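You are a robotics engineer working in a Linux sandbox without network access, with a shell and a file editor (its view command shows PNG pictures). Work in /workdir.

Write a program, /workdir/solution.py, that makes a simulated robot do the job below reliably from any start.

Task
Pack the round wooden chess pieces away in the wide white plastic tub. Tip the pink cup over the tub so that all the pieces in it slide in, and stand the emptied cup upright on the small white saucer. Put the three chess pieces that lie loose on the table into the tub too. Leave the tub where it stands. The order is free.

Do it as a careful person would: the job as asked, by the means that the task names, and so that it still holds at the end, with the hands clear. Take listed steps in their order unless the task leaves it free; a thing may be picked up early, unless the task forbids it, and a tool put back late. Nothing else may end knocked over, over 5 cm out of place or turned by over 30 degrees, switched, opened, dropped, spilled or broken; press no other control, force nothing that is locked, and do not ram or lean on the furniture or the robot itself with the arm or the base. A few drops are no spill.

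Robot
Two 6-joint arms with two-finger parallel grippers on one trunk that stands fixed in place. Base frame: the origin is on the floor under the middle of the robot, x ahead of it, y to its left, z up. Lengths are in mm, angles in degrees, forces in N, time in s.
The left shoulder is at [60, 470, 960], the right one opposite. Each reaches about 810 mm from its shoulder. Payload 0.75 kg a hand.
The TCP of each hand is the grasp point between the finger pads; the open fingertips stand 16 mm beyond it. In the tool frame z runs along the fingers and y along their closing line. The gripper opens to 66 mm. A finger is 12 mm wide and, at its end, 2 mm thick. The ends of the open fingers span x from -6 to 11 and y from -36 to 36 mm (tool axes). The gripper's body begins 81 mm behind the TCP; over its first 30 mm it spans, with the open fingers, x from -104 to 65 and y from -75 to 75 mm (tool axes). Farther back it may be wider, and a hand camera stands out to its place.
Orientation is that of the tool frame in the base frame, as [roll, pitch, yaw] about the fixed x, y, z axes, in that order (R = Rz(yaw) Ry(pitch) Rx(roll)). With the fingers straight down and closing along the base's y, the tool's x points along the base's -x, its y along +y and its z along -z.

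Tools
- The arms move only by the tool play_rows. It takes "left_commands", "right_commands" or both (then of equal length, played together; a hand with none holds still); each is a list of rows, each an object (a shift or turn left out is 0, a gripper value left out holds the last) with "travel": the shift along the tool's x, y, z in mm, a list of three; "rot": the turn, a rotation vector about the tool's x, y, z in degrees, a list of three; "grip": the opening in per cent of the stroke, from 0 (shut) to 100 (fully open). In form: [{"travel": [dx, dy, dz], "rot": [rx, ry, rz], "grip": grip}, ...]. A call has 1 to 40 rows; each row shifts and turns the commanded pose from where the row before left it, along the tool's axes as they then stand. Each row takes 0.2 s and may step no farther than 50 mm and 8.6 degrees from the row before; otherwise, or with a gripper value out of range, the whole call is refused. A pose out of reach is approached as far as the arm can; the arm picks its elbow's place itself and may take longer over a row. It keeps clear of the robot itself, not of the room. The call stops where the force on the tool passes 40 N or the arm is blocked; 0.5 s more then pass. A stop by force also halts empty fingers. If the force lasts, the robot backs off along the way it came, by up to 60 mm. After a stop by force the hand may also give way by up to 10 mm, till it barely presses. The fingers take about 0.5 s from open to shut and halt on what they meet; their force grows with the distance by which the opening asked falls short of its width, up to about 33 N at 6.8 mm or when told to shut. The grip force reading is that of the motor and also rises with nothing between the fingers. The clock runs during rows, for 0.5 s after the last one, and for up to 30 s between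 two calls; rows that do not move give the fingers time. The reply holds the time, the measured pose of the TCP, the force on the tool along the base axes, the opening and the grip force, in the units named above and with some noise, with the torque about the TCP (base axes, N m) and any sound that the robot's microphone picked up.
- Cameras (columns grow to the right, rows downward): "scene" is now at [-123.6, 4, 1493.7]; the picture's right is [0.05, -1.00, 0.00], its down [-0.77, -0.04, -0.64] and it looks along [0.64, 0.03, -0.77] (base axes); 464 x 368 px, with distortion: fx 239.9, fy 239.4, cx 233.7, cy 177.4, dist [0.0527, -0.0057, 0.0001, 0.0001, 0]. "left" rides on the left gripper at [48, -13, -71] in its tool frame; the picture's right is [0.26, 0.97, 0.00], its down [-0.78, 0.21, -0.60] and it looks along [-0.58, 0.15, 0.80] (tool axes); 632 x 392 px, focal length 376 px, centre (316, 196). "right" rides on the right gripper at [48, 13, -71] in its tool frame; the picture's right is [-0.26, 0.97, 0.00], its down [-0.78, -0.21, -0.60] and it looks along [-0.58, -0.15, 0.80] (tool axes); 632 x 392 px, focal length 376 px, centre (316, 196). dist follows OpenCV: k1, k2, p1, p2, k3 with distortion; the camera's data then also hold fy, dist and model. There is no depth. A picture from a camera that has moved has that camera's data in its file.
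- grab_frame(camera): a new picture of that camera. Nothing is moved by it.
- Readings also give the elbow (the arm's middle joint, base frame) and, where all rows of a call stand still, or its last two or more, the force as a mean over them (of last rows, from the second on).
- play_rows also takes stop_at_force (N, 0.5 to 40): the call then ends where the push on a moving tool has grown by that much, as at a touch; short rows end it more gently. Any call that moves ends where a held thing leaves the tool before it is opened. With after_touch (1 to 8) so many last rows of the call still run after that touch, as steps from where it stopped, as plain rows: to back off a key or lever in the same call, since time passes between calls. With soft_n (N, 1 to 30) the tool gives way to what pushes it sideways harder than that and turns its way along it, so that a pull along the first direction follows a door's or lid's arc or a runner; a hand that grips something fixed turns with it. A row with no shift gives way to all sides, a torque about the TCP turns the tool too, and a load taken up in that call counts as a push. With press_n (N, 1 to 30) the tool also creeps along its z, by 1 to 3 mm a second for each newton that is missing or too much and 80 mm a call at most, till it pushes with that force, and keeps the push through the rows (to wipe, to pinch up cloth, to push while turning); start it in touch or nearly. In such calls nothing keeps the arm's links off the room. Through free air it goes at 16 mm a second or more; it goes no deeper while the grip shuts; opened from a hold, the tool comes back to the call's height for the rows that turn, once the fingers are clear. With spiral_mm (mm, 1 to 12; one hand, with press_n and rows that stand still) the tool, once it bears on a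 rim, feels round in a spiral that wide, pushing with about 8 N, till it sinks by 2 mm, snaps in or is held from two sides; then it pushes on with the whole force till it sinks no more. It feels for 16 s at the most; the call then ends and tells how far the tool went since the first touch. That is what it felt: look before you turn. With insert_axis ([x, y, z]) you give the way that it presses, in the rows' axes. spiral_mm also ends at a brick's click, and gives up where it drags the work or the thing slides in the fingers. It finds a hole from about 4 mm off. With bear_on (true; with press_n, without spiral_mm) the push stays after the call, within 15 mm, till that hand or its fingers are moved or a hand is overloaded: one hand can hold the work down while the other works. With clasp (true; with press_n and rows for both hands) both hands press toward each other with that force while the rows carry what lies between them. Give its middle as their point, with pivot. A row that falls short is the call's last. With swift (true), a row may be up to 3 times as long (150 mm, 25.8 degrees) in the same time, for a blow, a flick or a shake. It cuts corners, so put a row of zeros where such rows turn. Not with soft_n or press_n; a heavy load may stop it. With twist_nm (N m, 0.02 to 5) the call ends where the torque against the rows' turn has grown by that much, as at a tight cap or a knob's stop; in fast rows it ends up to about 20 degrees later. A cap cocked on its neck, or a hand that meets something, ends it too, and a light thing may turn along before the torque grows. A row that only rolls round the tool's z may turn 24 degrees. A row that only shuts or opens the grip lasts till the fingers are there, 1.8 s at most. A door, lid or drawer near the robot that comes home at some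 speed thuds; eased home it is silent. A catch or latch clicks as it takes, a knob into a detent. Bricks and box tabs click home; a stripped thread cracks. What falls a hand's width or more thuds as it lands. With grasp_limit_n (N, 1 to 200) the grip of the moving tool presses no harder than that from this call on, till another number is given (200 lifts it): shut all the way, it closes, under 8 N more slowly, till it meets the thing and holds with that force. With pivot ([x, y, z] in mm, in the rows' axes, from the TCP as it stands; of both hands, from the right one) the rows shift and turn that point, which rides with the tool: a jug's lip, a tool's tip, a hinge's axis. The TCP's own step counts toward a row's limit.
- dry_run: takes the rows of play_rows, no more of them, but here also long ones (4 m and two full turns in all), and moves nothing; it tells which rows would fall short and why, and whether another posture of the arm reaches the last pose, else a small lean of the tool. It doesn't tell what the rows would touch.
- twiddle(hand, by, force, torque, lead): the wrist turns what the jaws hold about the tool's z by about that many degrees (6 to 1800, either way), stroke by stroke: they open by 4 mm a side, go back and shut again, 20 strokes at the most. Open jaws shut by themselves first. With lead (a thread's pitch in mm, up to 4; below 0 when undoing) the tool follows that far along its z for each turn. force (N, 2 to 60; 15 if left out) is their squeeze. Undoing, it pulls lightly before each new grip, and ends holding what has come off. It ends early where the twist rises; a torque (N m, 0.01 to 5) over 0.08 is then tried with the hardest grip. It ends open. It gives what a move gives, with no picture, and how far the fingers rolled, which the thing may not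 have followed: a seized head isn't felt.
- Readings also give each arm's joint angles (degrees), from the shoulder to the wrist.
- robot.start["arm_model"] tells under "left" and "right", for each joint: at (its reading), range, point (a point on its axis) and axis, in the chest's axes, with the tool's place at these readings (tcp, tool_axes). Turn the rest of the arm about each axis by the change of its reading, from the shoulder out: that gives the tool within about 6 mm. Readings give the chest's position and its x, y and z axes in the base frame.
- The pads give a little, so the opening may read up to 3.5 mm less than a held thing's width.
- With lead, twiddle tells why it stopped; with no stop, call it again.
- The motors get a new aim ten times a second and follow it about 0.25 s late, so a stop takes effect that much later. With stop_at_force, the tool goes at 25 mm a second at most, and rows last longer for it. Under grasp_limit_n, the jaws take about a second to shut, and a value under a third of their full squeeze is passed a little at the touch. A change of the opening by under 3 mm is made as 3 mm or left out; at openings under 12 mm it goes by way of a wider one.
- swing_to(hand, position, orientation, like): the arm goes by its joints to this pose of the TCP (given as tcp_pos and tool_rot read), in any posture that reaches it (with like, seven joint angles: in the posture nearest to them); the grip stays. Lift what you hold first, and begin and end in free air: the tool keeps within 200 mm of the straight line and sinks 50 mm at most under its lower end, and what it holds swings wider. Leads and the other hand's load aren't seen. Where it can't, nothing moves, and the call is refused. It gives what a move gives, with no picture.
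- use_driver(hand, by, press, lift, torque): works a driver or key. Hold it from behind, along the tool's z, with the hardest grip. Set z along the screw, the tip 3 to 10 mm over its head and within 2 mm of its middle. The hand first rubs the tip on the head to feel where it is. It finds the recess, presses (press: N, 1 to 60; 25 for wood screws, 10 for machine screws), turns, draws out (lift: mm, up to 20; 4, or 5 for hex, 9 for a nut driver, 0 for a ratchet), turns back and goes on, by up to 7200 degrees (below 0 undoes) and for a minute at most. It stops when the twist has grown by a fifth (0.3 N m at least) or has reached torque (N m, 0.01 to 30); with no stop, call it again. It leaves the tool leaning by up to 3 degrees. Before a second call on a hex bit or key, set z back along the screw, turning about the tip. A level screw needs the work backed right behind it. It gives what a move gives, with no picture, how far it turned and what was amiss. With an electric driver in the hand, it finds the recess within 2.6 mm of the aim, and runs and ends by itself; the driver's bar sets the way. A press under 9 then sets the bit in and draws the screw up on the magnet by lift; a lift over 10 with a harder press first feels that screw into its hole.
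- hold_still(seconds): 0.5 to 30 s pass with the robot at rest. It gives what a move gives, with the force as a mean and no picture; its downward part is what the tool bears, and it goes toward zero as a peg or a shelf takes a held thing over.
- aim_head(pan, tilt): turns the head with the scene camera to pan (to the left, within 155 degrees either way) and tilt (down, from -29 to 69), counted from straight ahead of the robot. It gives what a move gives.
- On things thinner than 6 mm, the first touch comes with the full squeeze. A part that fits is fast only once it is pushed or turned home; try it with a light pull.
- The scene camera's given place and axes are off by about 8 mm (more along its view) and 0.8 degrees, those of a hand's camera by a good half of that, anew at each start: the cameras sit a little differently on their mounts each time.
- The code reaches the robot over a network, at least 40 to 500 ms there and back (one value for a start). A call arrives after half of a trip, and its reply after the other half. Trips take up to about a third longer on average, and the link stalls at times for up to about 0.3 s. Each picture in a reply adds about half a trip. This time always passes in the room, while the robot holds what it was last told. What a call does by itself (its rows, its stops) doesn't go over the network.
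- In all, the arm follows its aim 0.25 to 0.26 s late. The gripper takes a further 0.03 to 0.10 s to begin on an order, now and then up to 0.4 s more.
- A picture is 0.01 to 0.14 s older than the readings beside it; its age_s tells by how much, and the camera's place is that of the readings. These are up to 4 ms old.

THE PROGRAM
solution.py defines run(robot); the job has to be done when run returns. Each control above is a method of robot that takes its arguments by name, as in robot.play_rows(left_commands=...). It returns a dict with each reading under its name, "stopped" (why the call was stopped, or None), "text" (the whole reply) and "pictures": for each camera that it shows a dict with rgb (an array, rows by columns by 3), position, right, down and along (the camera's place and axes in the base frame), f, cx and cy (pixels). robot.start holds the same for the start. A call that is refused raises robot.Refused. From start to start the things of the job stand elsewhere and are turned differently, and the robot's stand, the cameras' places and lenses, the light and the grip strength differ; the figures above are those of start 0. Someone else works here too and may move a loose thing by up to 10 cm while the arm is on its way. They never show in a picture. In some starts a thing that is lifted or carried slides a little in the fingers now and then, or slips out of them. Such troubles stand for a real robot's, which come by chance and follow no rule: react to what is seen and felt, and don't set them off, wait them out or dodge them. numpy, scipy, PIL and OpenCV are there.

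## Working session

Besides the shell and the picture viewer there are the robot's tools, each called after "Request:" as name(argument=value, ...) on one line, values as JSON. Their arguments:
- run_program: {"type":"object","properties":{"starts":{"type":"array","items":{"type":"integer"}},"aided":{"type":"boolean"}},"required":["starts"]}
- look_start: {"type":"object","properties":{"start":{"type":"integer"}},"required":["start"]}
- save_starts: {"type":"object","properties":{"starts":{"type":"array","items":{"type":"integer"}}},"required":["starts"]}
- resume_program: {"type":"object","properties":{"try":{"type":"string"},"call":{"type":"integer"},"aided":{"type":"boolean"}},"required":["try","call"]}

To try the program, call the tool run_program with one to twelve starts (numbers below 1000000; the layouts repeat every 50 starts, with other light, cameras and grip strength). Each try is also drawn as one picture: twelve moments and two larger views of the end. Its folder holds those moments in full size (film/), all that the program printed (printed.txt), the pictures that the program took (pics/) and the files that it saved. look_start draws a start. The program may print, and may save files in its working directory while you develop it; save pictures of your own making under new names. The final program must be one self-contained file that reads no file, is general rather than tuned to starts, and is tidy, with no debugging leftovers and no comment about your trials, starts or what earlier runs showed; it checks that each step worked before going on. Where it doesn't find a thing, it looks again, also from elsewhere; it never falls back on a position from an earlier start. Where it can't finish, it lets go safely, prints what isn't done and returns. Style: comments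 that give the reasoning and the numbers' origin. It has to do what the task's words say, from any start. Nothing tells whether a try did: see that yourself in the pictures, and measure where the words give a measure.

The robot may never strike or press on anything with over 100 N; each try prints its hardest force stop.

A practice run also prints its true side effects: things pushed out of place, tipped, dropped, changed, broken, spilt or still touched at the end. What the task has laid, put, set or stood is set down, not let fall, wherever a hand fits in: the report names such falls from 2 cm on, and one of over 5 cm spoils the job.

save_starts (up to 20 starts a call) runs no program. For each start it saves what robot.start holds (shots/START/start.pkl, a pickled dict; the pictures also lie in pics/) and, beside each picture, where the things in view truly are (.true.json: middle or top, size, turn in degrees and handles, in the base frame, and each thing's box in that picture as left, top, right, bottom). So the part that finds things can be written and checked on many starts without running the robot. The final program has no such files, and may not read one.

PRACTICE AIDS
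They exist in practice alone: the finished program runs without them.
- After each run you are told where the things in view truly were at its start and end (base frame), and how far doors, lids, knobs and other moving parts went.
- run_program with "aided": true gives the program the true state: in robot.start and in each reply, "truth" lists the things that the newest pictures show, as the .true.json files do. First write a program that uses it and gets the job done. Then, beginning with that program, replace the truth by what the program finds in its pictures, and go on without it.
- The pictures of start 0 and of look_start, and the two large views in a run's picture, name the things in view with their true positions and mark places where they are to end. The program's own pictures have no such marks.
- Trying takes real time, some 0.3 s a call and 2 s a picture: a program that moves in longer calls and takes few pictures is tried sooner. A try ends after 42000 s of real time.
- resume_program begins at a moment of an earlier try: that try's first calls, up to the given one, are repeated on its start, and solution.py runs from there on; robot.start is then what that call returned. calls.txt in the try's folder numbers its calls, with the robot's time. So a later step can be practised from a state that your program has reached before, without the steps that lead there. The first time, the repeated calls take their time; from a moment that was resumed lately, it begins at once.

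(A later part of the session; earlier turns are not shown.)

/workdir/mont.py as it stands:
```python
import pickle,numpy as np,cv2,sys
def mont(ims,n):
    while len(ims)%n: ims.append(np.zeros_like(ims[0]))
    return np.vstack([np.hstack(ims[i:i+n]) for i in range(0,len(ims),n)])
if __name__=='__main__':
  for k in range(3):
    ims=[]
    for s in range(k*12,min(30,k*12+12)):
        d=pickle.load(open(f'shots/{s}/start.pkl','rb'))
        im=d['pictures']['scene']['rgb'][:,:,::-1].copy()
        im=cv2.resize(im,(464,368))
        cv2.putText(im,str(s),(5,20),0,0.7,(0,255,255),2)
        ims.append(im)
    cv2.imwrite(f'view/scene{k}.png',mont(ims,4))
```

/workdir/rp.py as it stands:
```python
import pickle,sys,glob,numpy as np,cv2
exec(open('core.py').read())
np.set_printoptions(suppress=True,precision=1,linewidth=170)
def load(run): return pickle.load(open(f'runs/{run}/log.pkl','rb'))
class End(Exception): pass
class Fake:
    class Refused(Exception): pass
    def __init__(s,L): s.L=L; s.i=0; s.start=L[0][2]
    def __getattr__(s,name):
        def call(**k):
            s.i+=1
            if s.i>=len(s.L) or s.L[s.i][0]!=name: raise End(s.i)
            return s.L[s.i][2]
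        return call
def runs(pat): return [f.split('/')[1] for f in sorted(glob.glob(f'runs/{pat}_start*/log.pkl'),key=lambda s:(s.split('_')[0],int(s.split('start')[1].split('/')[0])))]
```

```bash
cd /workdir && cat src/f_job.py; cat debug_tail.py; cat build.sh
```

```text
# --------------------------------------------------------------------------------------- job

LOOSE_PIECES = 3
PIECE_WIDTH = 30.0      # the opening that holds a piece
CUP_FORCE = 12          # N: some twenty times the weight of the filled cup, and easy on its wall
HAND_OVER = 30          # the cost of setting a thing down for the other arm


class Stopped(Exception):
    """A move ended before its last row, or the hand has lost its load."""


class CannotGoOn(Exception):
    """There is no way to do the next step."""


class Job:
    def __init__(self, robot):
        self.robot = robot
        self.arms = [Arm(name, robot.start) for name in ('left', 'right')]
        self.world = World({arm.name: arm for arm in self.arms})
        self.plan = Planner(self.world)
        self.active = self.arms[0]
        self.put_away = 0           # loose pieces known to be in the tub
        self.searched = False       # whether the whole table was searched for pieces in vain
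        self.failed_grips = []
        self.pours = 0
        self.tipped = False         # whether the last pour is yet to be found wanting
        self.emptied = False
        shots = [self.world.prepare(camera, robot.start['pictures'][camera])
                 for camera in ('scene', 'left', 'right')]
        for see in (self.world.see_vessels, self.world.see_pieces):
            for shot in shots:
                see(shot)

    # Moving. Rows are queued and played only when a reading or picture is needed, in few calls.

    def other(self, arm):
        return self.arms[arm is self.arms[0]]

    def holder(self):
        return next((arm for arm in self.arms if arm.load), None)

    def travel(self, arm, q, pace=None):
        """Queue a clear route; an empty hand opens on the way."""
        for via in self.plan.route(arm, arm.goal, q):
            arm.move(via, pace or (CARRY if arm.load else FREE), None if arm.load else 100)

    def park(self, arm):
        if not (arm.load or beside(arm.goal, self.plan.rest(arm))):
            self.travel(arm, self.plan.rest(arm))

    def use(self, arm):
        self.active = arm
        self.park(self.other(arm))

    def give_way(self):
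        """Let the working arm wait for as many rows as the other needs to get out of its way."""
        arm = self.active
        middles = []
        for each in (arm, self.other(arm)):
            p, R = each.pose(np.array([each.joints] + [row.joints for row in each.queue]))
            middles.append(p - 100 * R[..., 2])
        mine, theirs = middles
        need = min(230, norm(mine[0] - theirs[0]) - 5)      # two hands' widths
        rows = np.arange(len(mine) + len(theirs))
        for wait in range(len(theirs)):
            if norm(mine.take(rows - wait, 0, mode='clip') - theirs.take(rows, 0, mode='clip')).min() > need:
                break
        if arm.queue:
            arm.queue[:0] = [Row(arm.command, None, arm.joints)] * wait

    def play(self, **options):
        """Play all queued rows, and check that they ran and that the hands kept their loads."""
        self.give_way()
        while any(arm.queue for arm in self.arms):
            count = min(max(len(arm.queue) for arm in self.arms), 40)
            commands = {arm.name + '_commands': arm.take_rows(count) for arm in self.arms if arm.queue}
            if any(norm(row['travel']) > 49.9 or norm(row['rot']) > 8.55
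                   for rows in commands.values() for row in rows):
                options['swift'] = True
            reply = self.robot.play_rows(**commands, **options)
            trouble = reply['stopped'] or next((key for key in reply if 'out of reach' in key), None)
            for arm in self.arms:
                arm.take_reading(reply)
                if trouble:
                    arm.drop_rows(reply['stopped'])
                if arm.load and arm.width < arm.load.width - 7:
                    trouble = self.note_slip(arm)
                elif arm.load and arm.width > letting_go(arm.load) - 3:
                    arm.load = None
            if trouble:
                raise Stopped(trouble)

    def note_slip(self, arm):
        shape, below = arm.load.shape, np.r_[arm.pose(arm.joints)[0][:2], self.world.table]
        arm.load, arm.queue = None, []
        self.world.lost_at[shape] = below
        if shape is PIECE and apart(below, self.world.the(TUB).foot) < TUB.radius - 2 * PIECE.radius:
            self.put_away += 1      # well within the rim; the last look round would show if not
        return f'the {shape.name} slipped out of the {arm.name} hand'

    def recover(self):
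        """After a stop, free the fingers of an empty hand and draw back from the table."""
        for arm in self.arms:
            p, R = arm.pose(arm.goal)
            if not arm.load and arm.width < OPEN - 1:
                arm.stay(100)
            if p[2] < self.world.table + 100:
                arm.move(arm.shifted(arm.goal, 50 * unit(UP - R[:, 2] * (arm.load is None))), GENTLE)

    def grip(self, arm, thing, width, **options):
        """Shut the fingers, and tell whether they hold a thing of about that width."""
        goal = arm.goal
        for second in (False, True):
            arm.stay()
            arm.stay(0)
            self.play(**options)
            if second or (arm.pose(arm.joints)[0] - arm.pose(goal)[0])[2] < 5:
                break
            # Friction has left the hand so high that it has only the thing's top edge.
            arm.stay(100)
            arm.move(goal, GENTLE, creep=True)
        if abs(arm.width - width) > 6:
            arm.stay(100)
            return False
        arm.load = Load(thing, *arm.pose(arm.joints), arm.width)
        self.world.things.remove(thing)
        return True

    # Looking

    def look(self, camera):
        self.play()
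        shot = self.world.prepare(camera, self.robot.grab_frame(camera=camera)['pictures'][camera])
        self.world.see_vessels(shot)
        self.world.see_pieces(shot)
        return shot

    def confirm(self, shape, *cameras):
        """Look with one camera after another till one shows where the thing is now."""
        any(self.look(camera).things(shape) for camera in cameras)

    def viewpoints(self, shape):
        """Bring one camera after another to bear, the likeliest places for the shape first."""
        hint = self.world.lost_at.pop(shape, None)
        yield 'scene'
        if hint is not None:
            yield from self.point_at(hint + np.vstack([0 * UP, 50 * CIRCLE[::8], 100 * CIRCLE[::4]]))
        elif shape is PIECE:        # one that was never seen lies where no picture has reached
            yield from self.sweep(0, 3)
        for arm in self.arms:
            self.park(arm)
        since = len(self.world.shots)
        yield from ('scene', 'left', 'right')
        yield from self.sweep(since, 4)
        yield from self.sweep(len(self.world.shots), 12)    # all of it, from closer by

    def sweep(self, since, looks):
        """Point the hands at the parts of the table that no shot from that one on has shown."""
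        tried = []
        for _ in range(looks):
            spots = [spot for spot in self.world.unseen(since)
                     if all(apart(spot, other) > 70 for other in tried)]
            if spots:
                tried.append(spots[0])
                yield from self.point_at(np.array(spots))

    def point_at(self, spots):
        plan = cheapest(self.plan.look_at(arm, spots) for arm in self.arms)
        if plan:
            self.use(plan.arm)
            self.travel(plan.arm, plan.path[0])
            yield plan.arm.name

    def find(self, shape):
        """The tub, cup or saucer, searched for if its place isn't known."""
        cameras = self.viewpoints(shape)
        while not self.world.the(shape):
            camera = next(cameras, None)
            if camera is None:
                raise CannotGoOn(f'the {shape.name} is nowhere to be seen')
            self.look(camera)
        return self.world.the(shape)

    def find_piece(self):
        """Search for a missing piece; one that slipped out of the hand may be in the tub."""
        for camera in self.viewpoints(PIECE):
            self.put_away = max(self.put_away, self.look(camera).packed)
            if self.world.all(PIECE) or self.put_away >= LOOSE_PIECES:
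                return
        self.searched = True

    def approach(self, thing, plan_for):
        """Go to the first stage of a plan for a thing and look, till it is seen to lie still.

        Someone may be moving it, so it has to be where it was at the look before.
        Gives the thing and the plan for it, or None if either is lost.
        """
        still = False
        for _ in range(10):
            plan = plan_for(thing)
            if not plan:
                break
            arm, before = plan.arm, thing.place
            self.use(arm)
            if not beside(arm.goal, plan.path[0]) or arm.width < OPEN - 1:
                self.travel(arm, plan.path[0])
            elif still:
                return thing, plan
            found = min(self.look(arm.name).things(thing.shape), default=None,
                        key=lambda seen: apart(seen.place, before))
            if not found or apart(found.place, before) > 130:
                self.world.forget(thing)
                break
            still, thing = found is thing and apart(found.place, before) < 6, found
        return None, None

    # The loose pieces

    def pieces_step(self):
        """Do the next step with the loose pieces; False if there is none."""
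        if self.holder():
            self.put_piece(self.holder())
        elif self.world.all(PIECE):
            self.pick_piece()
        elif self.put_away < LOOSE_PIECES and not self.searched:
            self.find_piece()
        else:
            return False
        return True

    def pick_piece(self):
        self.find(TUB)
        pick = partial(self.plan.pick, avoid=self.failed_grips)
        options = []
        for arm in self.arms:
            plans = {piece: plan for piece in self.world.all(PIECE) if (plan := pick(arm, piece))}
            if plans:
                piece = min(plans, key=lambda piece: plans[piece].cost)
                cost, _, path = plans[piece]
                load = Load(piece, *arm.pose(path[-1]), PIECE_WIDTH)
                put = self.plan.put(arm, path[0], load, *self.plan.tub_spots())
                options.append((cost + (min(put.cost, HAND_OVER) if put else 2 * HAND_OVER), arm, piece))
        if not options:
            raise CannotGoOn('no hand gets at the loose pieces')
        _, arm, piece = min(options, key=lambda option: option[0])
        piece, plan = self.approach(piece, partial(pick, arm))
        # Should this attempt fail, the next one sees and grips the piece from another side.
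        self.failed_grips.append(arm.pose(arm.goal)[1][:, 1])
        if piece:
            hover, near, grasp = plan.path
            arm.move(near, CARRY)
            arm.move(grasp, GENTLE)
            if self.grip(arm, piece, PIECE_WIDTH):
                self.failed_grips = []
                arm.move(arm.shifted(near, 20 * UP), CARRY)
            else:
                arm.move(hover, CARRY)

    def put_piece(self, arm, aside=False):
        """Set the piece down in the tub, or else on the table where the other arm reaches it."""
        load, world = arm.load, self.world
        spots = partial(self.plan.table_spots, load) if aside else self.plan.tub_spots
        for looked in (False, True):
            plan = self.plan.put(arm, arm.goal, load, *spots())
            if not plan and aside:
                raise CannotGoOn('there is no free spot for a piece')
            if not plan:
                return self.put_piece(arm, aside=True)
            if not beside(arm.goal, plan.path[0]):
                self.travel(arm, plan.path[0])
            if not (looked or aside):
                self.confirm(TUB, arm.name, self.other(arm).name, 'scene')
        above, near, down = plan.path
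        arm.move(near, CARRY)
        arm.move(down, GENTLE)
        arm.stay()
        arm.stay(100 * letting_go(load) / OPEN)
        self.play()
        p, R = arm.pose(arm.joints)
        foot = np.r_[(p + R @ load.place)[:2], world.table]
        if aside:
            Thing(world, PIECE, foot + PIECE.level * UP)
        else:
            world.packed.append(foot + TUB_FLOOR * UP)
            self.put_away += 1
        arm.load = None
        arm.move(near, GENTLE)
        arm.move(above, CARRY)

    # The cup

    def cup_stands(self):
        """Whether the cup was seen from close by to stand upright in the saucer's bowl."""
        cup, saucer = self.world.the(CUP), self.world.the(SAUCER)
        return bool(cup and saucer and cup.seen_closely_by and apart(cup.foot, saucer.foot) < 12
                    and cup.axes[2, 2] > np.cos(np.radians(7)))

    def cup_step(self):
        """Do the next step with the cup; False if there is none."""
        arm = self.holder()
        if arm and self.tipped:
            self.stand_cup(arm)
        elif arm:
            self.pour(arm)
        elif not (self.tipped and self.cup_stands()):
            self.take_cup()
        else:
            return False
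        return True

    def cup_options(self, cup, tilt):
        """For each arm and side: the cost of the whole errand, and how to take and stand the cup."""
        for arm in self.arms:
            for side in (-1, 1):
                take = partial(self.plan.take_cup, arm, tilt=tilt, side=side)
                plan = take(cup)
                if not plan:
                    continue
                cost, load = plan.cost, Load(cup, *arm.pose(plan.path[2]), CUP_WIDTH)
                if not self.tipped:
                    plan = self.plan.pour(arm, plan.path[-1], load)
                    cost += plan.cost if plan else 10 * HAND_OVER
                stand = plan and self.plan.stand(arm, plan.path[min(6, len(plan.path) - 1)], load,
                                                 *self.plan.saucer_spot())
                yield cost + (stand.cost if stand else 5 * HAND_OVER), take, stand

    def take_cup(self):
        saucer, _, cup = self.find(SAUCER), self.find(TUB), self.find(CUP)
        options = []
        for tilt in CUP_TILTS:
            if not any(stand for _, _, stand in options):
                options += self.cup_options(cup, tilt)
        if not options:
            raise CannotGoOn('no hand gets at the cup')
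        _, take, stand = min(options, key=lambda option: option[0])
        if stand and stand.arm.name not in saucer.seen_closely_by and apart(cup.foot, saucer.foot) > 60:
            # The held cup will hide the saucer. So look at it now, in the posture in which the
            # cup will be set down, for the arm's errors are then the same.
            arm, place = stand.arm, saucer.place
            if not self.approach(saucer, lambda seen: Plan(0, arm, [
                    arm.shifted(stand.path[-1], seen.place - place)]))[0]:
                return
        cup, plan = self.approach(self.find(CUP), take)
        if cup and not (self.tipped and self.cup_stands()):
            _, near, grasp, lifted = plan.path
            plan.arm.move(near, CARRY)
            plan.arm.move(grasp, GENTLE)
            if self.grip(plan.arm, cup, CUP_WIDTH, grasp_limit_n=CUP_FORCE):
                plan.arm.move(lifted, GENTLE)
            else:
                plan.arm.move(near, GENTLE)

    def pour(self, arm):
        tip = CUP_TIP + 12 * min(self.pours, 1)     # steeper for what stayed behind
        for looked in (False, True):
            plan = (self.plan.pour(arm, arm.goal, arm.load, tip)
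                    or self.plan.pour(arm, arm.goal, arm.load))
            if not plan:
                return self.stand_cup(arm, aside=True)
            for q in plan.path[3:4] if beside(arm.goal, plan.path[3]) else plan.path[:4]:
                arm.move(q, CARRY)
            if not looked:
                shot = self.look(arm.name)
                self.world.see_hold(shot)
                if not shot.things(TUB):
                    self.confirm(TUB, self.other(arm).name, 'scene')
        for q in plan.path[4:]:
            arm.move(q, CARRY)
        for _ in range(3):      # the arm trails by a row, and the pieces slide out within two
            arm.stay()
        for q in plan.path[-3:5:-2]:    # back till the cup would keep what it may still hold
            arm.move(q, FREE)
        self.pours += 1
        self.tipped = True

    def stand_cup(self, arm, aside=False):
        """Stand the cup on the saucer, or else on the table where the other arm reaches it."""
        load, world = arm.load, self.world
        spots = partial(self.plan.table_spots, load) if aside else self.plan.saucer_spot
        for looked in (False, True):
            plan = self.plan.stand(arm, arm.goal, load, *spots())
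            if not plan and aside:
                raise CannotGoOn('there is no free spot for the cup')
            if not plan:
                return self.stand_cup(arm, aside=True)
            if not beside(arm.goal, plan.path[0]):
                self.travel(arm, plan.path[0])
            if not looked:
                if not aside:
                    self.confirm(SAUCER, self.other(arm).name, 'scene')
                self.emptied = world.see_hold(self.look(arm.name))
                if self.tipped and not self.emptied and self.pours < 3:
                    self.tipped = False
                    return None
        _, near, down, back, clear = plan.path
        arm.move(near, GENTLE)
        self.play()
        arm.move(down, GENTLE, creep=True)
        arm.stay()
        arm.stay(100)
        arm.move(back, GENTLE)
        arm.move(clear, CARRY)
        self.look(arm.name)
        return None

    # The whole

    def persist(self, step, most):
        """Repeat a step till it has nothing left to do, drawing back after each stop."""
        for _ in range(most):
            try:
                if not step():
                    return
            except Stopped as why:
                print('Stopped:', why)
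                self.recover()
            except CannotGoOn as why:
                print('Stuck:', why)
                return

    def let_go(self):
        """Set down what a hand still holds; False if there is nothing."""
        arm = self.holder()
        if arm:
            (self.put_piece if arm.load.shape is PIECE else self.stand_cup)(arm, aside=True)
        return bool(arm)

    def look_over(self):
        """With the hands clear, look for anything that has fallen or been moved."""
        for arm in self.arms:
            self.park(arm)
        self.look('scene')
        self.look(self.active.name)

    def undone(self):
        missing = max(LOOSE_PIECES - self.put_away, len(self.world.all(PIECE)))
        return [text for text, is_so in (
            (f'{missing} loose piece(s) not in the tub', missing > 0),
            ('the cup is not seen to be emptied', not self.emptied),
            ('the cup is not seen to stand upright on the saucer', not self.cup_stands())) if is_so]


def run(robot):
    job = Job(robot)
    for _ in range(3):
        for step, most in ((job.pieces_step, 20), (job.let_go, 3), (job.cup_step, 14),
                           (job.let_go, 3), (job.look_over, 3)):
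            job.persist(step, most)
        if not job.undone():
            print('Done.')
            return
    print('Not done:', '; '.join(job.undone()))


import pickle, time, traceback
np.set_printoptions(suppress=True, precision=1, linewidth=170)
class Tracer:
    def __init__(s, robot):
        s.r = robot; s.start = robot.start; s.Refused = robot.Refused; s.log = [('start', None, robot.start)]
    def __getattr__(s, name):
        def call(**k):
            o = getattr(s.r, name)(**k); s.log.append((name, k, o)); return o
        return call
_run = run
def run(robot):
    t = Tracer(robot)
    try: _run(t)
    except Exception: print(traceback.format_exc()[-900:])
    finally: pickle.dump(t.log, open('log.pkl', 'wb'))
cat src/*.py > core.py; cat core.py debug_tail.py > solution.py; python3 -c "import solution"
```

```bash
cd /workdir && ls runs | grep ^015 && cat summ.py && cat shw.py && cat rep.py && ls runs/015*55*
```

```text
015_start23
015_start28
015_start29
015_start50
015_start51
015_start53
015_start55
015_start56
015_start57
015_start58
015_start59
015_start76
import pickle,sys,glob,numpy as np
def runs(pat): return [f.split('/')[1] for f in sorted(glob.glob(f'runs/{pat}_start*/log.pkl'),key=lambda s:(s.split('_')[0],int(s.split('start')[1].split('/')[0])))]
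for pat in sys.argv[1:]:
  for run in runs(pat):
    L=pickle.load(open(f'runs/{run}/log.pkl','rb')); s=''; last={}; fmax=0; t=0; snd=[]
    for i,(n,k,o) in enumerate(L):
        for x in o.get('truth',[]): last[x['name']]=x
        if n=='grab_frame': s+=k['camera'][0]
        elif n!='start':
            t=o['clock']; g=[r.get('grip') for a,b in k.items() if 'commands' in a for r in b]
            s+='!' if o['stopped'] else 'G' if 0 in g else '.'
            if any('out of reach' in a for a in o): s+='#'
            fmax=max(fmax,*[np.linalg.norm(o[h+'_wrist_force']) for h in ('left','right')])
            snd+=[(i,str(v)[:30]) for a,v in o.items() if 'sound' in a or 'heard' in a]
    cup=last.get('plastic cup',{})
    print(run[4:],'t%.0f f%.0f tilt%s'%(t,fmax,cup.get('tilt')),s,snd or '',open(f'runs/{run}/printed.txt').read().replace('\n',' | ').replace('Done. | ','')[:200])
# shw.py RUN:i RUN:i ... -> view/m.png with masks tinted
exec(open('rep.py').read().split("if __name__")[0])
import io,contextlib
from mont import mont
ims=[]; cache={}
for a in sys.argv[2:]:
    run_,i=a.split(':'); i=int(i)
    if run_ not in cache:
        with contextlib.redirect_stdout(io.StringIO()): cache[run_]=replay(run_)
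    L=load(run_); k=sum(n=='grab_frame' for n,_,_ in L[:i+1]); shots=cache[run_].world.shots
    if 2+k<len(shots):
        v=shots[2+k].view; im=v.rgb[:,:,::-1].copy()
        cs,_=cv2.findContours(v.hidden,cv2.RETR_LIST,cv2.CHAIN_APPROX_NONE); cv2.drawContours(im,cs,-1,(255,128,0),1)
    else: im=list(L[i][2]['pictures'].values())[0]['rgb'][:,:,::-1].copy()
    if im.shape[1]<600: im=im[90:286,76:392]
    im=cv2.resize(im,(632,392)); cv2.putText(im,a[4:],(5,20),0,0.6,(0,255,255),2); ims.append(im)
cv2.imwrite('view/m.png',mont(ims,int(sys.argv[1])))
exec(open('rp.py').read())
def replay(run_,lo=0,hi=999,shapes=(TUB,CUP,SAUCER,PIECE)):
    L=load(run_); F=Fake(L); J=Job(F); look=J.look
    def mylook(cam):
        sh=look(cam)
        if lo<=F.i<=hi:
            T=[t for t in L[F.i][2].get('truth',[])]
            s=''
            for t,v,_ in sh.sightings:
                if t.shape in shapes:
                    e=min((t.foot[:2]-np.array(x['centre'][:2]) for x in T),key=norm,default=np.zeros(2))
                    s+=' %s#%d(%d,%d) e%.0f,%.0f d%d%s'%(t.shape.name[0],(t.index-31)//2,*t.foot[:2],*e,norm(v),' tilt%.0f h%.0f'%(np.degrees(np.arccos(min(1,t.axes[2,2]))),t.height) if t.height>40 and t.shape is CUP else '')
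            print(F.i,cam,s,'packed',sh.packed)
        return sh
    J.look=mylook
    try:
        for _ in range(3):
            for step,most in ((J.pieces_step,20),(J.let_go,3),(J.cup_step,14),(J.let_go,3),(J.look_over,3)): J.persist(step,most)
            if not J.undone(): break
    except End as e: print('end',e)
    return J
if __name__=='__main__': replay(sys.argv[1],*map(int,sys.argv[2:4]))
calls.txt
film
film.png
log.pkl
pics
printed.txt
solution.py
```

View /workdir/runs/015_start55/film.png

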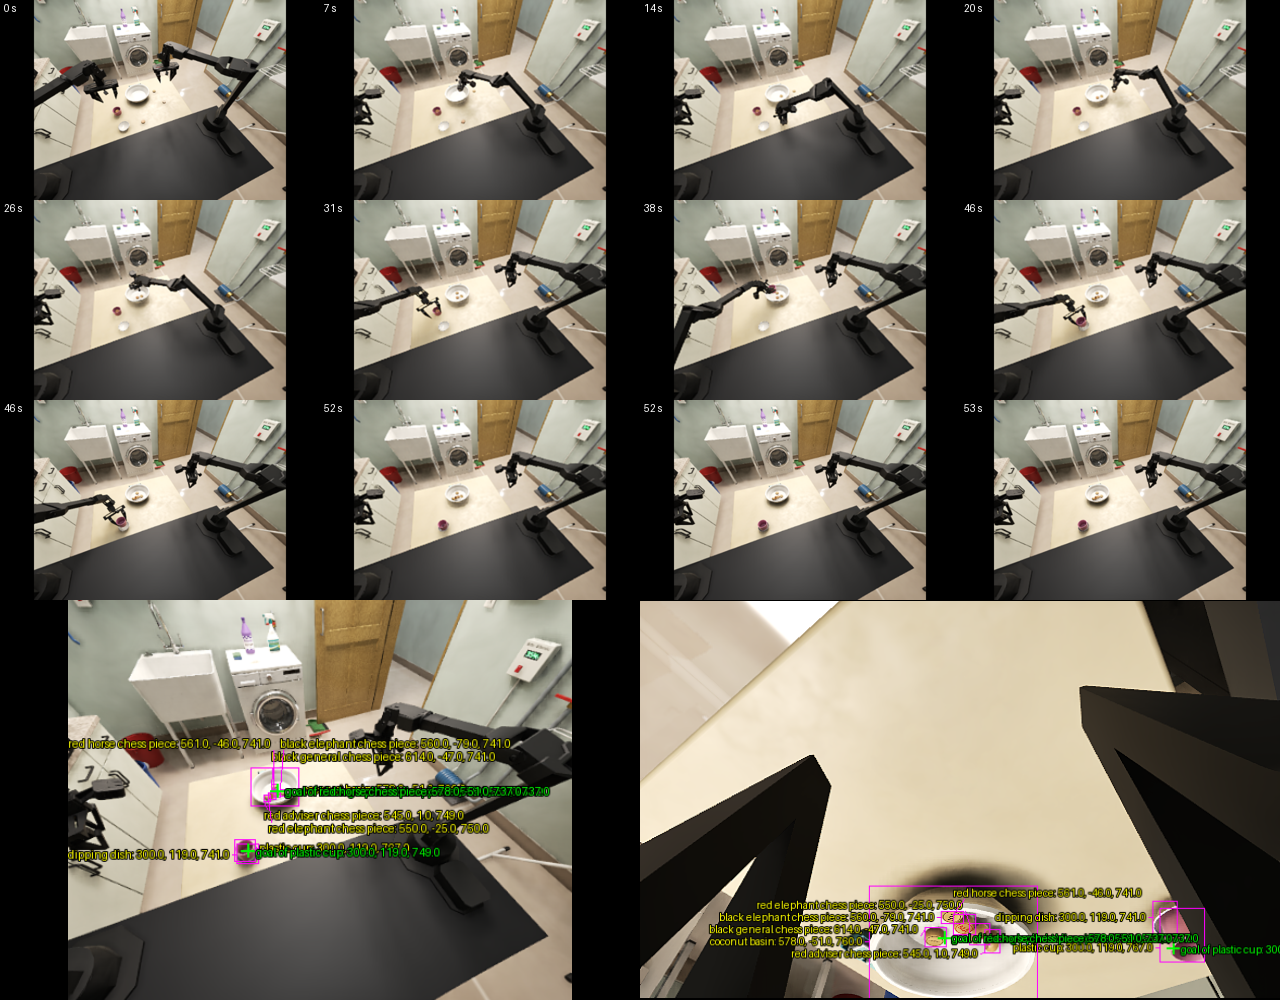

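Request:
run_program(starts=[60,61,62,63,64,65,66,67,68,69,70,71], aided=true)

```text
start 60: the program ran to its end; ended at 61 s after 37 calls; force stops 0; side effects: none; picture: runs/016_start60/film.png
truly, at the start (base frame, mm): plastic cup middle [400.0, 200.0, 755.0], turned 90.0 degrees; coconut basin middle [503.0, 37.0, 760.0], turned -179.0 degrees; red adviser chess piece middle [400.0, 200.0, 755.0], turned 90.0 degrees; dipping dish middle [252.0, 67.0, 741.0], turned -56.0 degrees; black general chess piece middle [341.0, -222.0, 737.0], turned 53.0 degrees; black elephant chess piece middle [236.0, -198.0, 737.0], turned -107.0 degrees; red horse chess piece middle [268.0, -98.0, 737.0], turned 167.0 degrees
truly, at the end (base frame, mm): plastic cup middle [251.0, 67.0, 767.0], turned 91.0 degrees; coconut basin middle [504.0, 38.0, 760.0], turned -178.0 degrees; red adviser chess piece middle [449.0, 53.0, 741.0], turned 84.0 degrees; red elephant chess piece middle [484.0, 38.0, 749.0], turned 78.0 degrees; dipping dish middle [251.0, 67.0, 741.0], turned -55.0 degrees; black general chess piece middle [487.0, 3.0, 741.0], turned -107.0 degrees; black elephant chess piece middle [543.0, 47.0, 741.0], turned -104.0 degrees; red horse chess piece middle [488.0, 90.0, 741.0], turned -134.0 degrees
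Done.

start 61: the program ran to its end; ended at 51 s after 38 calls; force stops 0; side effects: none; picture: runs/016_start61/film.png
truly, at the start (base frame, mm): plastic cup middle [500.0, 200.0, 755.0], turned 90.0 degrees; coconut basin middle [580.0, -2.0, 760.0], turned 89.0 degrees; red adviser chess piece middle [500.0, 200.0, 755.0], turned 90.0 degrees; dipping dish middle [297.0, 134.0, 741.0], turned 134.0 degrees; black general chess piece middle [487.0, -212.0, 737.0], turned 1.0 degrees; black elephant chess piece middle [347.0, -175.0, 737.0], turned -175.0 degrees; red horse chess piece middle [326.0, -93.0, 737.0], turned -143.0 degrees
truly, at the end (base frame, mm): plastic cup middle [297.0, 134.0, 768.0], turned 41.0 degrees; coconut basin middle [580.0, -2.0, 760.0], turned 89.0 degrees; red adviser chess piece middle [533.0, 24.0, 741.0], turned 147.0 degrees; red elephant chess piece middle [525.0, -33.0, 749.0], turned 60.0 degrees; dipping dish middle [297.0, 134.0, 741.0], turned 135.0 degrees; black general chess piece middle [561.0, -13.0, 755.0], turned 64.0 degrees; black elephant chess piece middle [568.0, -11.0, 769.0], turned -77.0 degrees; red horse chess piece middle [563.0, -17.0, 741.0], turned -72.0 degrees
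Done.

start 62: the program ran to its end; ended at 53 s after 40 calls; force stops 0; side effects: none; picture: runs/016_start62/film.png
truly, at the start (base frame, mm): plastic cup middle [500.0, -300.0, 755.0], turned -90.0 degrees; coconut basin middle [370.0, -100.0, 760.0], turned -90.0 degrees; red adviser chess piece middle [500.0, -300.0, 755.0], turned -90.0 degrees; dipping dish middle [703.0, -293.0, 741.0], turned -126.0 degrees; black general chess piece middle [416.0, 106.0, 737.0], turned 142.0 degrees; black elephant chess piece middle [502.0, 78.0, 737.0], turned -75.0 degrees; red horse chess piece middle [569.0, 27.0, 737.0], turned 163.0 degrees; detergent tablet middle [230.0, -60.0, 743.0], turned -90.0 degrees; detergent tablet middle [230.0, -100.0, 743.0], turned -90.0 degrees; detergent tablet tray middle [230.0, -100.0, 737.0], turned -90.0 degrees; detergent tablet middle [230.0, -140.0, 743.0], turned -90.0 degrees
truly, at the end (base frame, mm): plastic cup middle [705.0, -294.0, 767.0], turned -137.0 degrees; coconut basin middle [370.0, -100.0, 760.0], turned -90.0 degrees; red adviser chess piece middle [366.0, -158.0, 741.0], turned 89.0 degrees; red elephant chess piece middle [370.0, -163.0, 755.0], turned 95.0 degrees; dipping dish middle [705.0, -294.0, 741.0], turned -126.0 degrees; black general chess piece middle [356.0, -73.0, 741.0], turned -159.0 degrees; black elephant chess piece middle [341.0, -117.0, 741.0], turned -98.0 degrees; red horse chess piece middle [396.0, -116.0, 741.0], turned -178.0 degrees; detergent tablet middle [230.0, -140.0, 743.0], turned -90.0 degrees; detergent tablet middle [230.0, -100.0, 743.0], turned -90.0 degrees; detergent tablet tray middle [230.0, -100.0, 737.0], turned -90.0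 degrees; detergent tablet middle [230.0, -60.0, 743.0], turned -90.0 degrees
Done.

start 63: the program ran to its end; ended at 54 s after 35 calls; force stops 0; side effects: none; picture: runs/016_start63/film.png
truly, at the start (base frame, mm): plastic cup middle [450.0, 150.0, 755.0], turned 90.0 degrees; coconut basin middle [547.0, -37.0, 760.0], turned -168.0 degrees; red adviser chess piece middle [450.0, 150.0, 755.0], turned 90.0 degrees; red elephant chess piece middle [450.0, 150.0, 741.0], turned 90.0 degrees; dipping dish middle [343.0, 152.0, 741.0], turned 166.0 degrees; black general chess piece middle [414.0, -234.0, 737.0], turned 151.0 degrees; black elephant chess piece middle [346.0, -190.0, 737.0], turned -80.0 degrees; red horse chess piece middle [246.0, -3.0, 737.0], turned -28.0 degrees; folding table middle [500.0, -50.0, 365.0], turned 90.0 degrees
truly, at the end (base frame, mm): plastic cup middle [342.0, 155.0, 768.0], turned 52.0 degrees; coconut basin middle [546.0, -37.0, 760.0], turned -169.0 degrees; red adviser chess piece middle [508.0, 8.0, 741.0], turned 89.0 degrees; red elephant chess piece middle [507.0, -40.0, 749.0], turned 90.0 degrees; dipping dish middle [342.0, 155.0, 741.0], turned 158.0 degrees; black general chess piece middle [530.0, -60.0, 741.0], turned 90.0 degrees; black elephant chess piece middle [537.0, -8.0, 741.0], turned -95.0 degrees; red horse chess piece middle [577.0, -54.0, 741.0], turned -149.0 degrees
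Done.

start 64: the program ran to its end; ended at 79 s after 44 calls; force stops 0; side effects: none; picture: runs/016_start64/film.png
truly, at the start (base frame, mm): plastic cup middle [500.0, 300.0, 755.0], turned 90.0 degrees; coconut basin middle [593.0, 119.0, 760.0], turned 97.0 degrees; red adviser chess piece middle [500.0, 300.0, 755.0], turned 90.0 degrees; dipping dish middle [316.0, 179.0, 741.0], turned 110.0 degrees; black general chess piece middle [515.0, -229.0, 737.0], turned 53.0 degrees; black elephant chess piece middle [335.0, -3.0, 737.0], turned -79.0 degrees; red horse chess piece middle [398.0, 66.0, 737.0], turned -8.0 degrees
truly, at the end (base frame, mm): plastic cup middle [314.0, 180.0, 767.0], turned 58.0 degrees; coconut basin middle [595.0, 123.0, 760.0], turned 97.0 degrees; red adviser chess piece middle [557.0, 109.0, 741.0], turned 78.0 degrees; red elephant chess piece middle [552.0, 109.0, 755.0], turned 74.0 degrees; dipping dish middle [314.0, 180.0, 741.0], turned 112.0 degrees; black general chess piece middle [607.0, 148.0, 741.0], turned 86.0 degrees; black elephant chess piece middle [613.0, 94.0, 741.0], turned -8.0 degrees; red horse chess piece middle [566.0, 147.0, 741.0], turned -14.0 degrees
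Done.

start 65: the program ran to its end; ended at 67 s after 39 calls; force stops 0; side effects: none; picture: runs/016_start65/film.png
truly, at the start (base frame, mm): plastic cup middle [400.0, 200.0, 755.0], turned 90.0 degrees; coconut basin middle [497.0, 6.0, 760.0], turned 76.0 degrees; red adviser chess piece middle [400.0, 200.0, 755.0], turned 90.0 degrees; red elephant chess piece middle [400.0, 200.0, 741.0], turned 90.0 degrees; dipping dish middle [246.0, 107.0, 741.0], turned -65.0 degrees; black general chess piece middle [377.0, -210.0, 737.0], turned -153.0 degrees; black elephant chess piece middle [241.0, -31.0, 737.0], turned -103.0 degrees; red horse chess piece middle [289.0, -8.0, 737.0], turned -96.0 degrees
truly, at the end (base frame, mm): plastic cup middle [246.0, 105.0, 767.0], turned 81.0 degrees; coconut basin middle [497.0, 6.0, 760.0], turned 76.0 degrees; red adviser chess piece middle [444.0, 30.0, 741.0], turned 28.0 degrees; red elephant chess piece middle [465.0, -2.0, 749.0], turned 11.0 degrees; dipping dish middle [246.0, 105.0, 741.0], turned -65.0 degrees; black general chess piece middle [490.0, -19.0, 741.0], turned 140.0 degrees; black elephant chess piece middle [522.0, 22.0, 741.0], turned 7.0 degrees; red horse chess piece middle [480.0, 42.0, 741.0], turned -36.0 degrees
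Done.

start 66: the program ran to its end; ended at 52 s after 41 calls; force stops 0; side effects: none; picture: runs/016_start66/film.png
truly, at the start (base frame, mm): plastic cup middle [450.0, 200.0, 755.0], turned 90.0 degrees; coconut basin middle [567.0, -26.0, 760.0], turned 91.0 degrees; red adviser chess piece middle [450.0, 200.0, 755.0], turned 90.0 degrees; dipping dish middle [328.0, 174.0, 741.0], turned 8.0 degrees; black general chess piece middle [417.0, -210.0, 737.0], turned 37.0 degrees; black elephant chess piece middle [253.0, -55.0, 737.0], turned 82.0 degrees; red horse chess piece middle [406.0, -104.0, 737.0], turned 35.0 degrees
truly, at the end (base frame, mm): plastic cup middle [329.0, 174.0, 768.0], turned 101.0 degrees; coconut basin middle [567.0, -25.0, 760.0], turned 91.0 degrees; red adviser chess piece middle [529.0, 17.0, 741.0], turned 149.0 degrees; red elephant chess piece middle [555.0, 31.0, 748.0], turned -84.0 degrees; dipping dish middle [329.0, 174.0, 741.0], turned 7.0 degrees; black general chess piece middle [558.0, -46.0, 741.0], turned -119.0 degrees; black elephant chess piece middle [606.0, -1.0, 741.0], turned 76.0 degrees; red horse chess piece middle [554.0, -11.0, 741.0], turned 152.0 degrees
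Done.

start 67: the program ran to its end; ended at 52 s after 37 calls; force stops 0; side effects: none; picture: runs/016_start67/film.png
truly, at the start (base frame, mm): plastic cup middle [400.0, 200.0, 755.0], turned 90.0 degrees; coconut basin middle [530.0, 0.0, 760.0], turned 90.0 degrees; red adviser chess piece middle [400.0, 200.0, 755.0], turned 90.0 degrees; red elephant chess piece middle [400.0, 200.0, 741.0], turned 90.0 degrees; dipping dish middle [312.0, 38.0, 741.0], turned 25.0 degrees; black general chess piece middle [511.0, -179.0, 737.0], turned -8.0 degrees; black elephant chess piece middle [302.0, -58.0, 737.0], turned -118.0 degrees; red horse chess piece middle [222.0, 3.0, 737.0], turned 104.0 degrees; folding table middle [450.0, 0.0, 365.0], turned 90.0 degrees
truly, at the end (base frame, mm): plastic cup middle [311.0, 39.0, 767.0], turned 83.0 degrees; coconut basin middle [530.0, 0.0, 760.0], turned 90.0 degrees; red adviser chess piece middle [487.0, 28.0, 741.0], turned 8.0 degrees; red elephant chess piece middle [467.0, -3.0, 749.0], turned -136.0 degrees; dipping dish middle [311.0, 39.0, 741.0], turned 27.0 degrees; black general chess piece middle [520.0, -32.0, 741.0], turned 4.0 degrees; black elephant chess piece middle [530.0, 17.0, 741.0], turned -50.0 degrees; red horse chess piece middle [558.0, -14.0, 741.0], turned -6.0 degrees
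Done.

start 68: the program ran to its end; ended at 60 s after 41 calls; force stops 0; side effects: none; picture: runs/016_start68/film.png
truly, at the start (base frame, mm): plastic cup middle [450.0, 150.0, 755.0], turned 90.0 degrees; coconut basin middle [534.0, -46.0, 760.0], turned 103.0 degrees; red adviser chess piece middle [450.0, 150.0, 755.0], turned 90.0 degrees; red elephant chess piece middle [450.0, 150.0, 741.0], turned 90.0 degrees; dipping dish middle [239.0, 67.0, 741.0], turned -66.0 degrees; black general chess piece middle [496.0, -223.0, 737.0], turned 48.0 degrees; black elephant chess piece middle [385.0, -254.0, 737.0], turned 53.0 degrees; red horse chess piece middle [362.0, -16.0, 737.0], turned -81.0 degrees
truly, at the end (base frame, mm): plastic cup middle [239.0, 69.0, 767.0], turned 56.0 degrees; coconut basin middle [534.0, -46.0, 760.0], turned 103.0 degrees; red adviser chess piece middle [490.0, -6.0, 741.0], turned 21.0 degrees; red elephant chess piece middle [485.0, -32.0, 749.0], turned 17.0 degrees; dipping dish middle [239.0, 69.0, 741.0], turned -67.0 degrees; black general chess piece middle [509.0, -63.0, 741.0], turned 41.0 degrees; black elephant chess piece middle [522.0, -20.0, 741.0], turned 26.0 degrees; red horse chess piece middle [561.0, -62.0, 741.0], turned -85.0 degrees
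Done.

start 69: the program ran to its end; ended at 69 s after 43 calls; force stops 0; side effects: none; picture: runs/016_start69/film.png
truly, at the start (base frame, mm): plastic cup middle [450.0, 250.0, 755.0], turned 90.0 degrees; coconut basin middle [550.0, 56.0, 760.0], turned -175.0 degrees; red adviser chess piece middle [450.0, 250.0, 755.0], turned 90.0 degrees; red elephant chess piece middle [450.0, 250.0, 741.0], turned 90.0 degrees; dipping dish middle [354.0, 247.0, 741.0], turned -90.0 degrees; black general chess piece middle [485.0, -187.0, 737.0], turned 6.0 degrees; black elephant chess piece middle [237.0, -41.0, 737.0], turned -152.0 degrees; red horse chess piece middle [395.0, -77.0, 737.0], turned -168.0 degrees
truly, at the end (base frame, mm): plastic cup middle [353.0, 249.0, 768.0], turned 70.0 degrees; coconut basin middle [551.0, 60.0, 760.0], turned -175.0 degrees; red adviser chess piece middle [491.0, 53.0, 741.0], turned 76.0 degrees; red elephant chess piece middle [546.0, 61.0, 749.0], turned 134.0 degrees; dipping dish middle [353.0, 249.0, 741.0], turned -91.0 degrees; black general chess piece middle [571.0, 87.0, 749.0], turned 9.0 degrees; black elephant chess piece middle [521.0, 91.0, 741.0], turned -80.0 degrees; red horse chess piece middle [557.0, 26.0, 741.0], turned -167.0 degrees
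Done.

start 70: the program ran to its end; ended at 56 s after 38 calls; force stops 0; side effects: none; picture: runs/016_start70/film.png
truly, at the start (base frame, mm): plastic cup middle [400.0, 150.0, 755.0], turned 90.0 degrees; coconut basin middle [491.0, -50.0, 760.0], turned -79.0 degrees; red adviser chess piece middle [400.0, 150.0, 755.0], turned 90.0 degrees; dipping dish middle [240.0, 109.0, 741.0], turned 167.0 degrees; black general chess piece middle [411.0, -236.0, 737.0], turned -151.0 degrees; black elephant chess piece middle [278.0, -85.0, 737.0], turned -24.0 degrees; red horse chess piece middle [325.0, -157.0, 737.0], turned 139.0 degrees
truly, at the end (base frame, mm): plastic cup middle [240.0, 105.0, 768.0], turned 60.0 degrees; coconut basin middle [491.0, -50.0, 760.0], turned -79.0 degrees; red adviser chess piece middle [443.0, -18.0, 741.0], turned 72.0 degrees; red elephant chess piece middle [457.0, -51.0, 741.0], turned 43.0 degrees; dipping dish middle [240.0, 105.0, 741.0], turned 166.0 degrees; black general chess piece middle [486.0, -19.0, 741.0], turned -153.0 degrees; black elephant chess piece middle [476.0, -79.0, 741.0], turned -101.0 degrees; red horse chess piece middle [517.0, -63.0, 741.0], turned 125.0 degrees
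Done.

start 71: the program ran to its end; ended at 49 s after 38 calls; force stops 0; side effects: none; picture: runs/016_start71/film.png
truly, at the start (base frame, mm): plastic cup middle [450.0, 250.0, 755.0], turned 90.0 degrees; coconut basin middle [563.0, 39.0, 760.0], turned 88.0 degrees; red adviser chess piece middle [450.0, 250.0, 755.0], turned 90.0 degrees; dipping dish middle [252.0, 141.0, 741.0], turned 50.0 degrees; black general chess piece middle [521.0, -231.0, 737.0], turned -13.0 degrees; black elephant chess piece middle [324.0, -127.0, 737.0], turned 119.0 degrees; red horse chess piece middle [253.0, 38.0, 737.0], turned -62.0 degrees; folding table middle [500.0, 50.0, 365.0], turned 90.0 degrees
truly, at the end (base frame, mm): plastic cup middle [250.0, 142.0, 767.0], turned 59.0 degrees; coconut basin middle [563.0, 41.0, 760.0], turned 88.0 degrees; red adviser chess piece middle [576.0, 73.0, 741.0], turned 91.0 degrees; red elephant chess piece middle [605.0, 15.0, 749.0], turned 154.0 degrees; dipping dish middle [250.0, 142.0, 741.0], turned 50.0 degrees; black general chess piece middle [512.0, 24.0, 755.0], turned 66.0 degrees; black elephant chess piece middle [524.0, 25.0, 741.0], turned 166.0 degrees; red horse chess piece middle [541.0, 82.0, 741.0], turned 49.0 degrees
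Done.
```

```bash
cd /workdir && python3 summ.py 016 && python3 rep.py 016_start61 0 40 && cat moves.py && python3 moves.py 016_start61
```

```text
start60 t60 f30 tilt0 .lG.l..rG.r..rG.rl..l.lG.lr.rsl..l.sl  
start61 t51 f25 tilt0 .rG.rl..rG.rl..rG.rl..l.lG.lr.rl..l.sl  
start62 t52 f33 tilt0 .llG.lr..lG.lr..r.lG.lr..rG.rl.lsr..r.sr  
start63 t53 f30 tilt1 .rG.r..rG.r..rG.rl..l.lG.l.rl..l.sl  
start64 t77 f30 tilt1 .llG.lr..lG.lr..rG..lG.lr..l.lG.lr.rsl..l.sl  
start65 t65 f32 tilt0 .rrG.r..lG.lr..lG.lr..l.lG.lr.rsl..l.sl  
start66 t52 f29 tilt1 .rrG.rl..rG.rl..rG.rls..l.lG.lr.rsl..l.sl  
start67 t51 f35 tilt0 .llG.lr..rrG.rl..rG.rl..lG.l.rl..l.sl  
start68 t59 f27 tilt0 .r.rG.rl..rG.rl..rG.rl..l.lG.lr.rsl..l.sl  
start69 t68 f35 tilt2 .llG.lr..rG.rl..s.r.lG.l..l.lGG.lr.rl..l.sl  
start70 t55 f27 tilt1 .rG.rl..rG.r..rG.r..l.llG.lr.rsl..l.sl  
start71 t49 f28 tilt2 .llG.l..lG.lr..rG.r..l.lG.lr.rsl..l.sl  
2 right  p#3(325,-89) e-1,3 d120 p#4(346,-171) e-1,4 d165 p#5(486,-207) e-1,5 d273 packed 0
5 right  packed 0
6 left  t#0(583,-1) e3,1 d595 c#1(502,200) e2,0 d451 s#2(298,136) e1,3 d449 p#4(347,-173) e1,2 d758 p#5(488,-210) e1,2 d822 packed 0
9 right  p#5(486,-212) e-1,-0 d128 packed 0
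12 right  packed 0
13 left  t#0(582,-3) e2,-1 d594 c#1(502,198) e3,-2 d451 s#2(298,135) e1,2 d439 p#4(346,-174) e-0,0 d756 packed 0
16 right  p#4(346,-174) e-0,1 d130 packed 0
19 right  packed 0
20 left  t#0(582,-3) e2,-1 d590 c#1(503,198) e3,-2 d451 s#2(298,135) e2,2 d440 packed 0
23 left  s#2(297,136) e0,3 d204 packed 0
25 left  c#1(499,200) e-1,1 d165 packed 0
28 left  packed 0
29 right  t#0(578,0) e-1,2 d578 s#2(295,136) e-1,3 d640 packed 0
31 right  t#0(578,0) e-2,1 d580 s#2(295,136) e-1,2 d636 packed 0
32 left  packed 0
35 left  c#6(293,135) e-3,2 d165 tilt1 h47 s#2(295,136) e-1,2 d199 packed 0
37 scene  t#0(578,0) e-2,2 d998 c#6(294,135) e-3,2 d889 tilt1 h47 packed 0
38 left  t#0(578,0) e-2,2 d582 c#6(294,135) e-3,2 d418 tilt1 h47 packed 0
import pickle,sys,numpy as np
np.set_printoptions(suppress=True,precision=1,linewidth=170)
def load(run): return pickle.load(open(f'runs/{run}/log.pkl','rb'))
short=lambda n:n.replace(' chess piece','').replace('plastic ','').replace('coconut ','').replace('dipping ','')
for run in sys.argv[1:]:
    L=load(run); last={}; print('==',run)
    for i,(n,k,o) in enumerate(L):
        ch=[]
        for t in [t for t in o.get('truth',[]) if any(w in t['name'] for w in ('chess','plastic cup','basin','dipping'))]:
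            c=np.array(t['centre']); nm=short(t['name'])
            if nm in last and np.linalg.norm(c-last[nm])>1.9: ch.append('%s %s%s'%(nm,c.astype(int),' tilt%d'%t['tilt'] if t.get('tilt') else ''))
            if nm not in last or np.linalg.norm(c-last[nm])>1.9: last[nm]=c
        if n=='grab_frame': d=k['camera']
        elif n=='start': d=''
        else: d='%s t%.1f L%s w%.0f R%s w%.0f %s'%({a[0]:len(b) for a,b in k.items() if 'commands' in a},o['clock'],np.array(o['left_tcp_pos']).astype(int),o['left_gripper_width'],np.array(o['right_tcp_pos']).astype(int),o['right_gripper_width'],o['stopped'] or '')
        print(i,n[:4],d,'|',' ; '.join(ch), {k_:v for k_,v in o.items() if 'sound' in k_ or 'heard' in k_} or '')
== 016_start61
0 star  |  
1 play {'l': 5, 'r': 5} t2.0 L[ 327  397 1011] w66 R[323 -94 788] w66  |  
2 grab right |  
3 play {'r': 4} t4.5 L[ 326  397 1010] w66 R[330 -89 747] w30  | red horse [327 -91 737] 
4 play {'r': 9} t7.1 L[ 326  398 1010] w66 R[562 -19 835] w30  | red horse [563 -21 822] tilt29 
5 grab right |  
6 grab left |  
7 play {'r': 5} t9.4 L[ 326  398 1010] w66 R[557 -17 760] w44  | red horse [560 -18 741] 
8 play {'r': 8} t11.7 L[ 325  398 1010] w66 R[ 480 -204  791] w66  |  
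9 grab right |  
10 play {'r': 4} t13.7 L[ 325  398 1010] w66 R[ 491 -208  746] w30  | black general [ 489 -209  737] tilt1 
11 play {'r': 8} t15.9 L[ 325  398 1010] w66 R[555 -18 850] w30  | black general [558 -18 838] tilt29 
12 grab right |  
13 grab left |  
14 play {'r': 4} t17.8 L[ 325  398 1011] w66 R[553 -15 770] w44  | black general [557 -17 755] 
15 play {'r': 11} t20.6 L[ 325  398 1011] w66 R[ 343 -162  793] w66  |  
16 grab right |  
17 play {'r': 4} t22.9 L[ 325  398 1011] w66 R[ 347 -172  746] w30  |  
18 play {'r': 9} t25.3 L[ 325  398 1011] w66 R[553 -14 848] w30  | black elephant [556 -14 837] tilt29 
19 grab right |  
20 grab left |  
21 play {'r': 4} t27.4 L[ 325  398 1011] w66 R[553 -16 768] w44  | black general [561 -16 755] ; black elephant [564 -11 769] ; red horse [562 -17 741] 
22 play {'l': 10, 'r': 10} t30.0 L[350 166 862] w66 R[ 328 -393 1007] w66  |  
23 grab left |  
24 play {'l': 2} t31.2 L[523 245 843] w66 R[ 325 -395 1006] w66  |  
25 grab left |  
26 play {'l': 6} t34.2 L[506 202 766] w55 R[ 324 -395 1006] w66  |  
27 play {'l': 11} t37.0 L[585  10 863] w55 R[ 324 -395 1006] w66  | cup [580   5 855] tilt1 ; red adviser [581   5 855] tilt1 ; red elephant [580   5 841] tilt1 
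28 grab left |  
29 grab right | cup [582   4 855] tilt1 ; red elephant [582   5 841] tilt1 
30 play {'l': 34} t45.0 L[298 130 817] w55 R[ 323 -396 1006] w66  | cup [295 133 808] tilt1 ; red adviser [533  24 741] tilt180 ; red elephant [525 -33 749] tilt90 ; black general [561 -13 755] ; black elephant [568 -11 769] 
31 grab right |  
32 grab left |  
33 play {'l': 3} t46.6 L[299 130 786] w55 R[ 323 -396 1006] w66  | cup [297 133 777] 
34 play {'l': 8} t48.8 L[346 152 856] w66 R[ 323 -396 1006] w66  | cup [297 134 768] 
35 grab left |  
36 play {'l': 6} t50.9 L[ 328  395 1008] w66 R[ 323 -396 1006] w66  |  
37 grab scene |  
38 grab left |  
```

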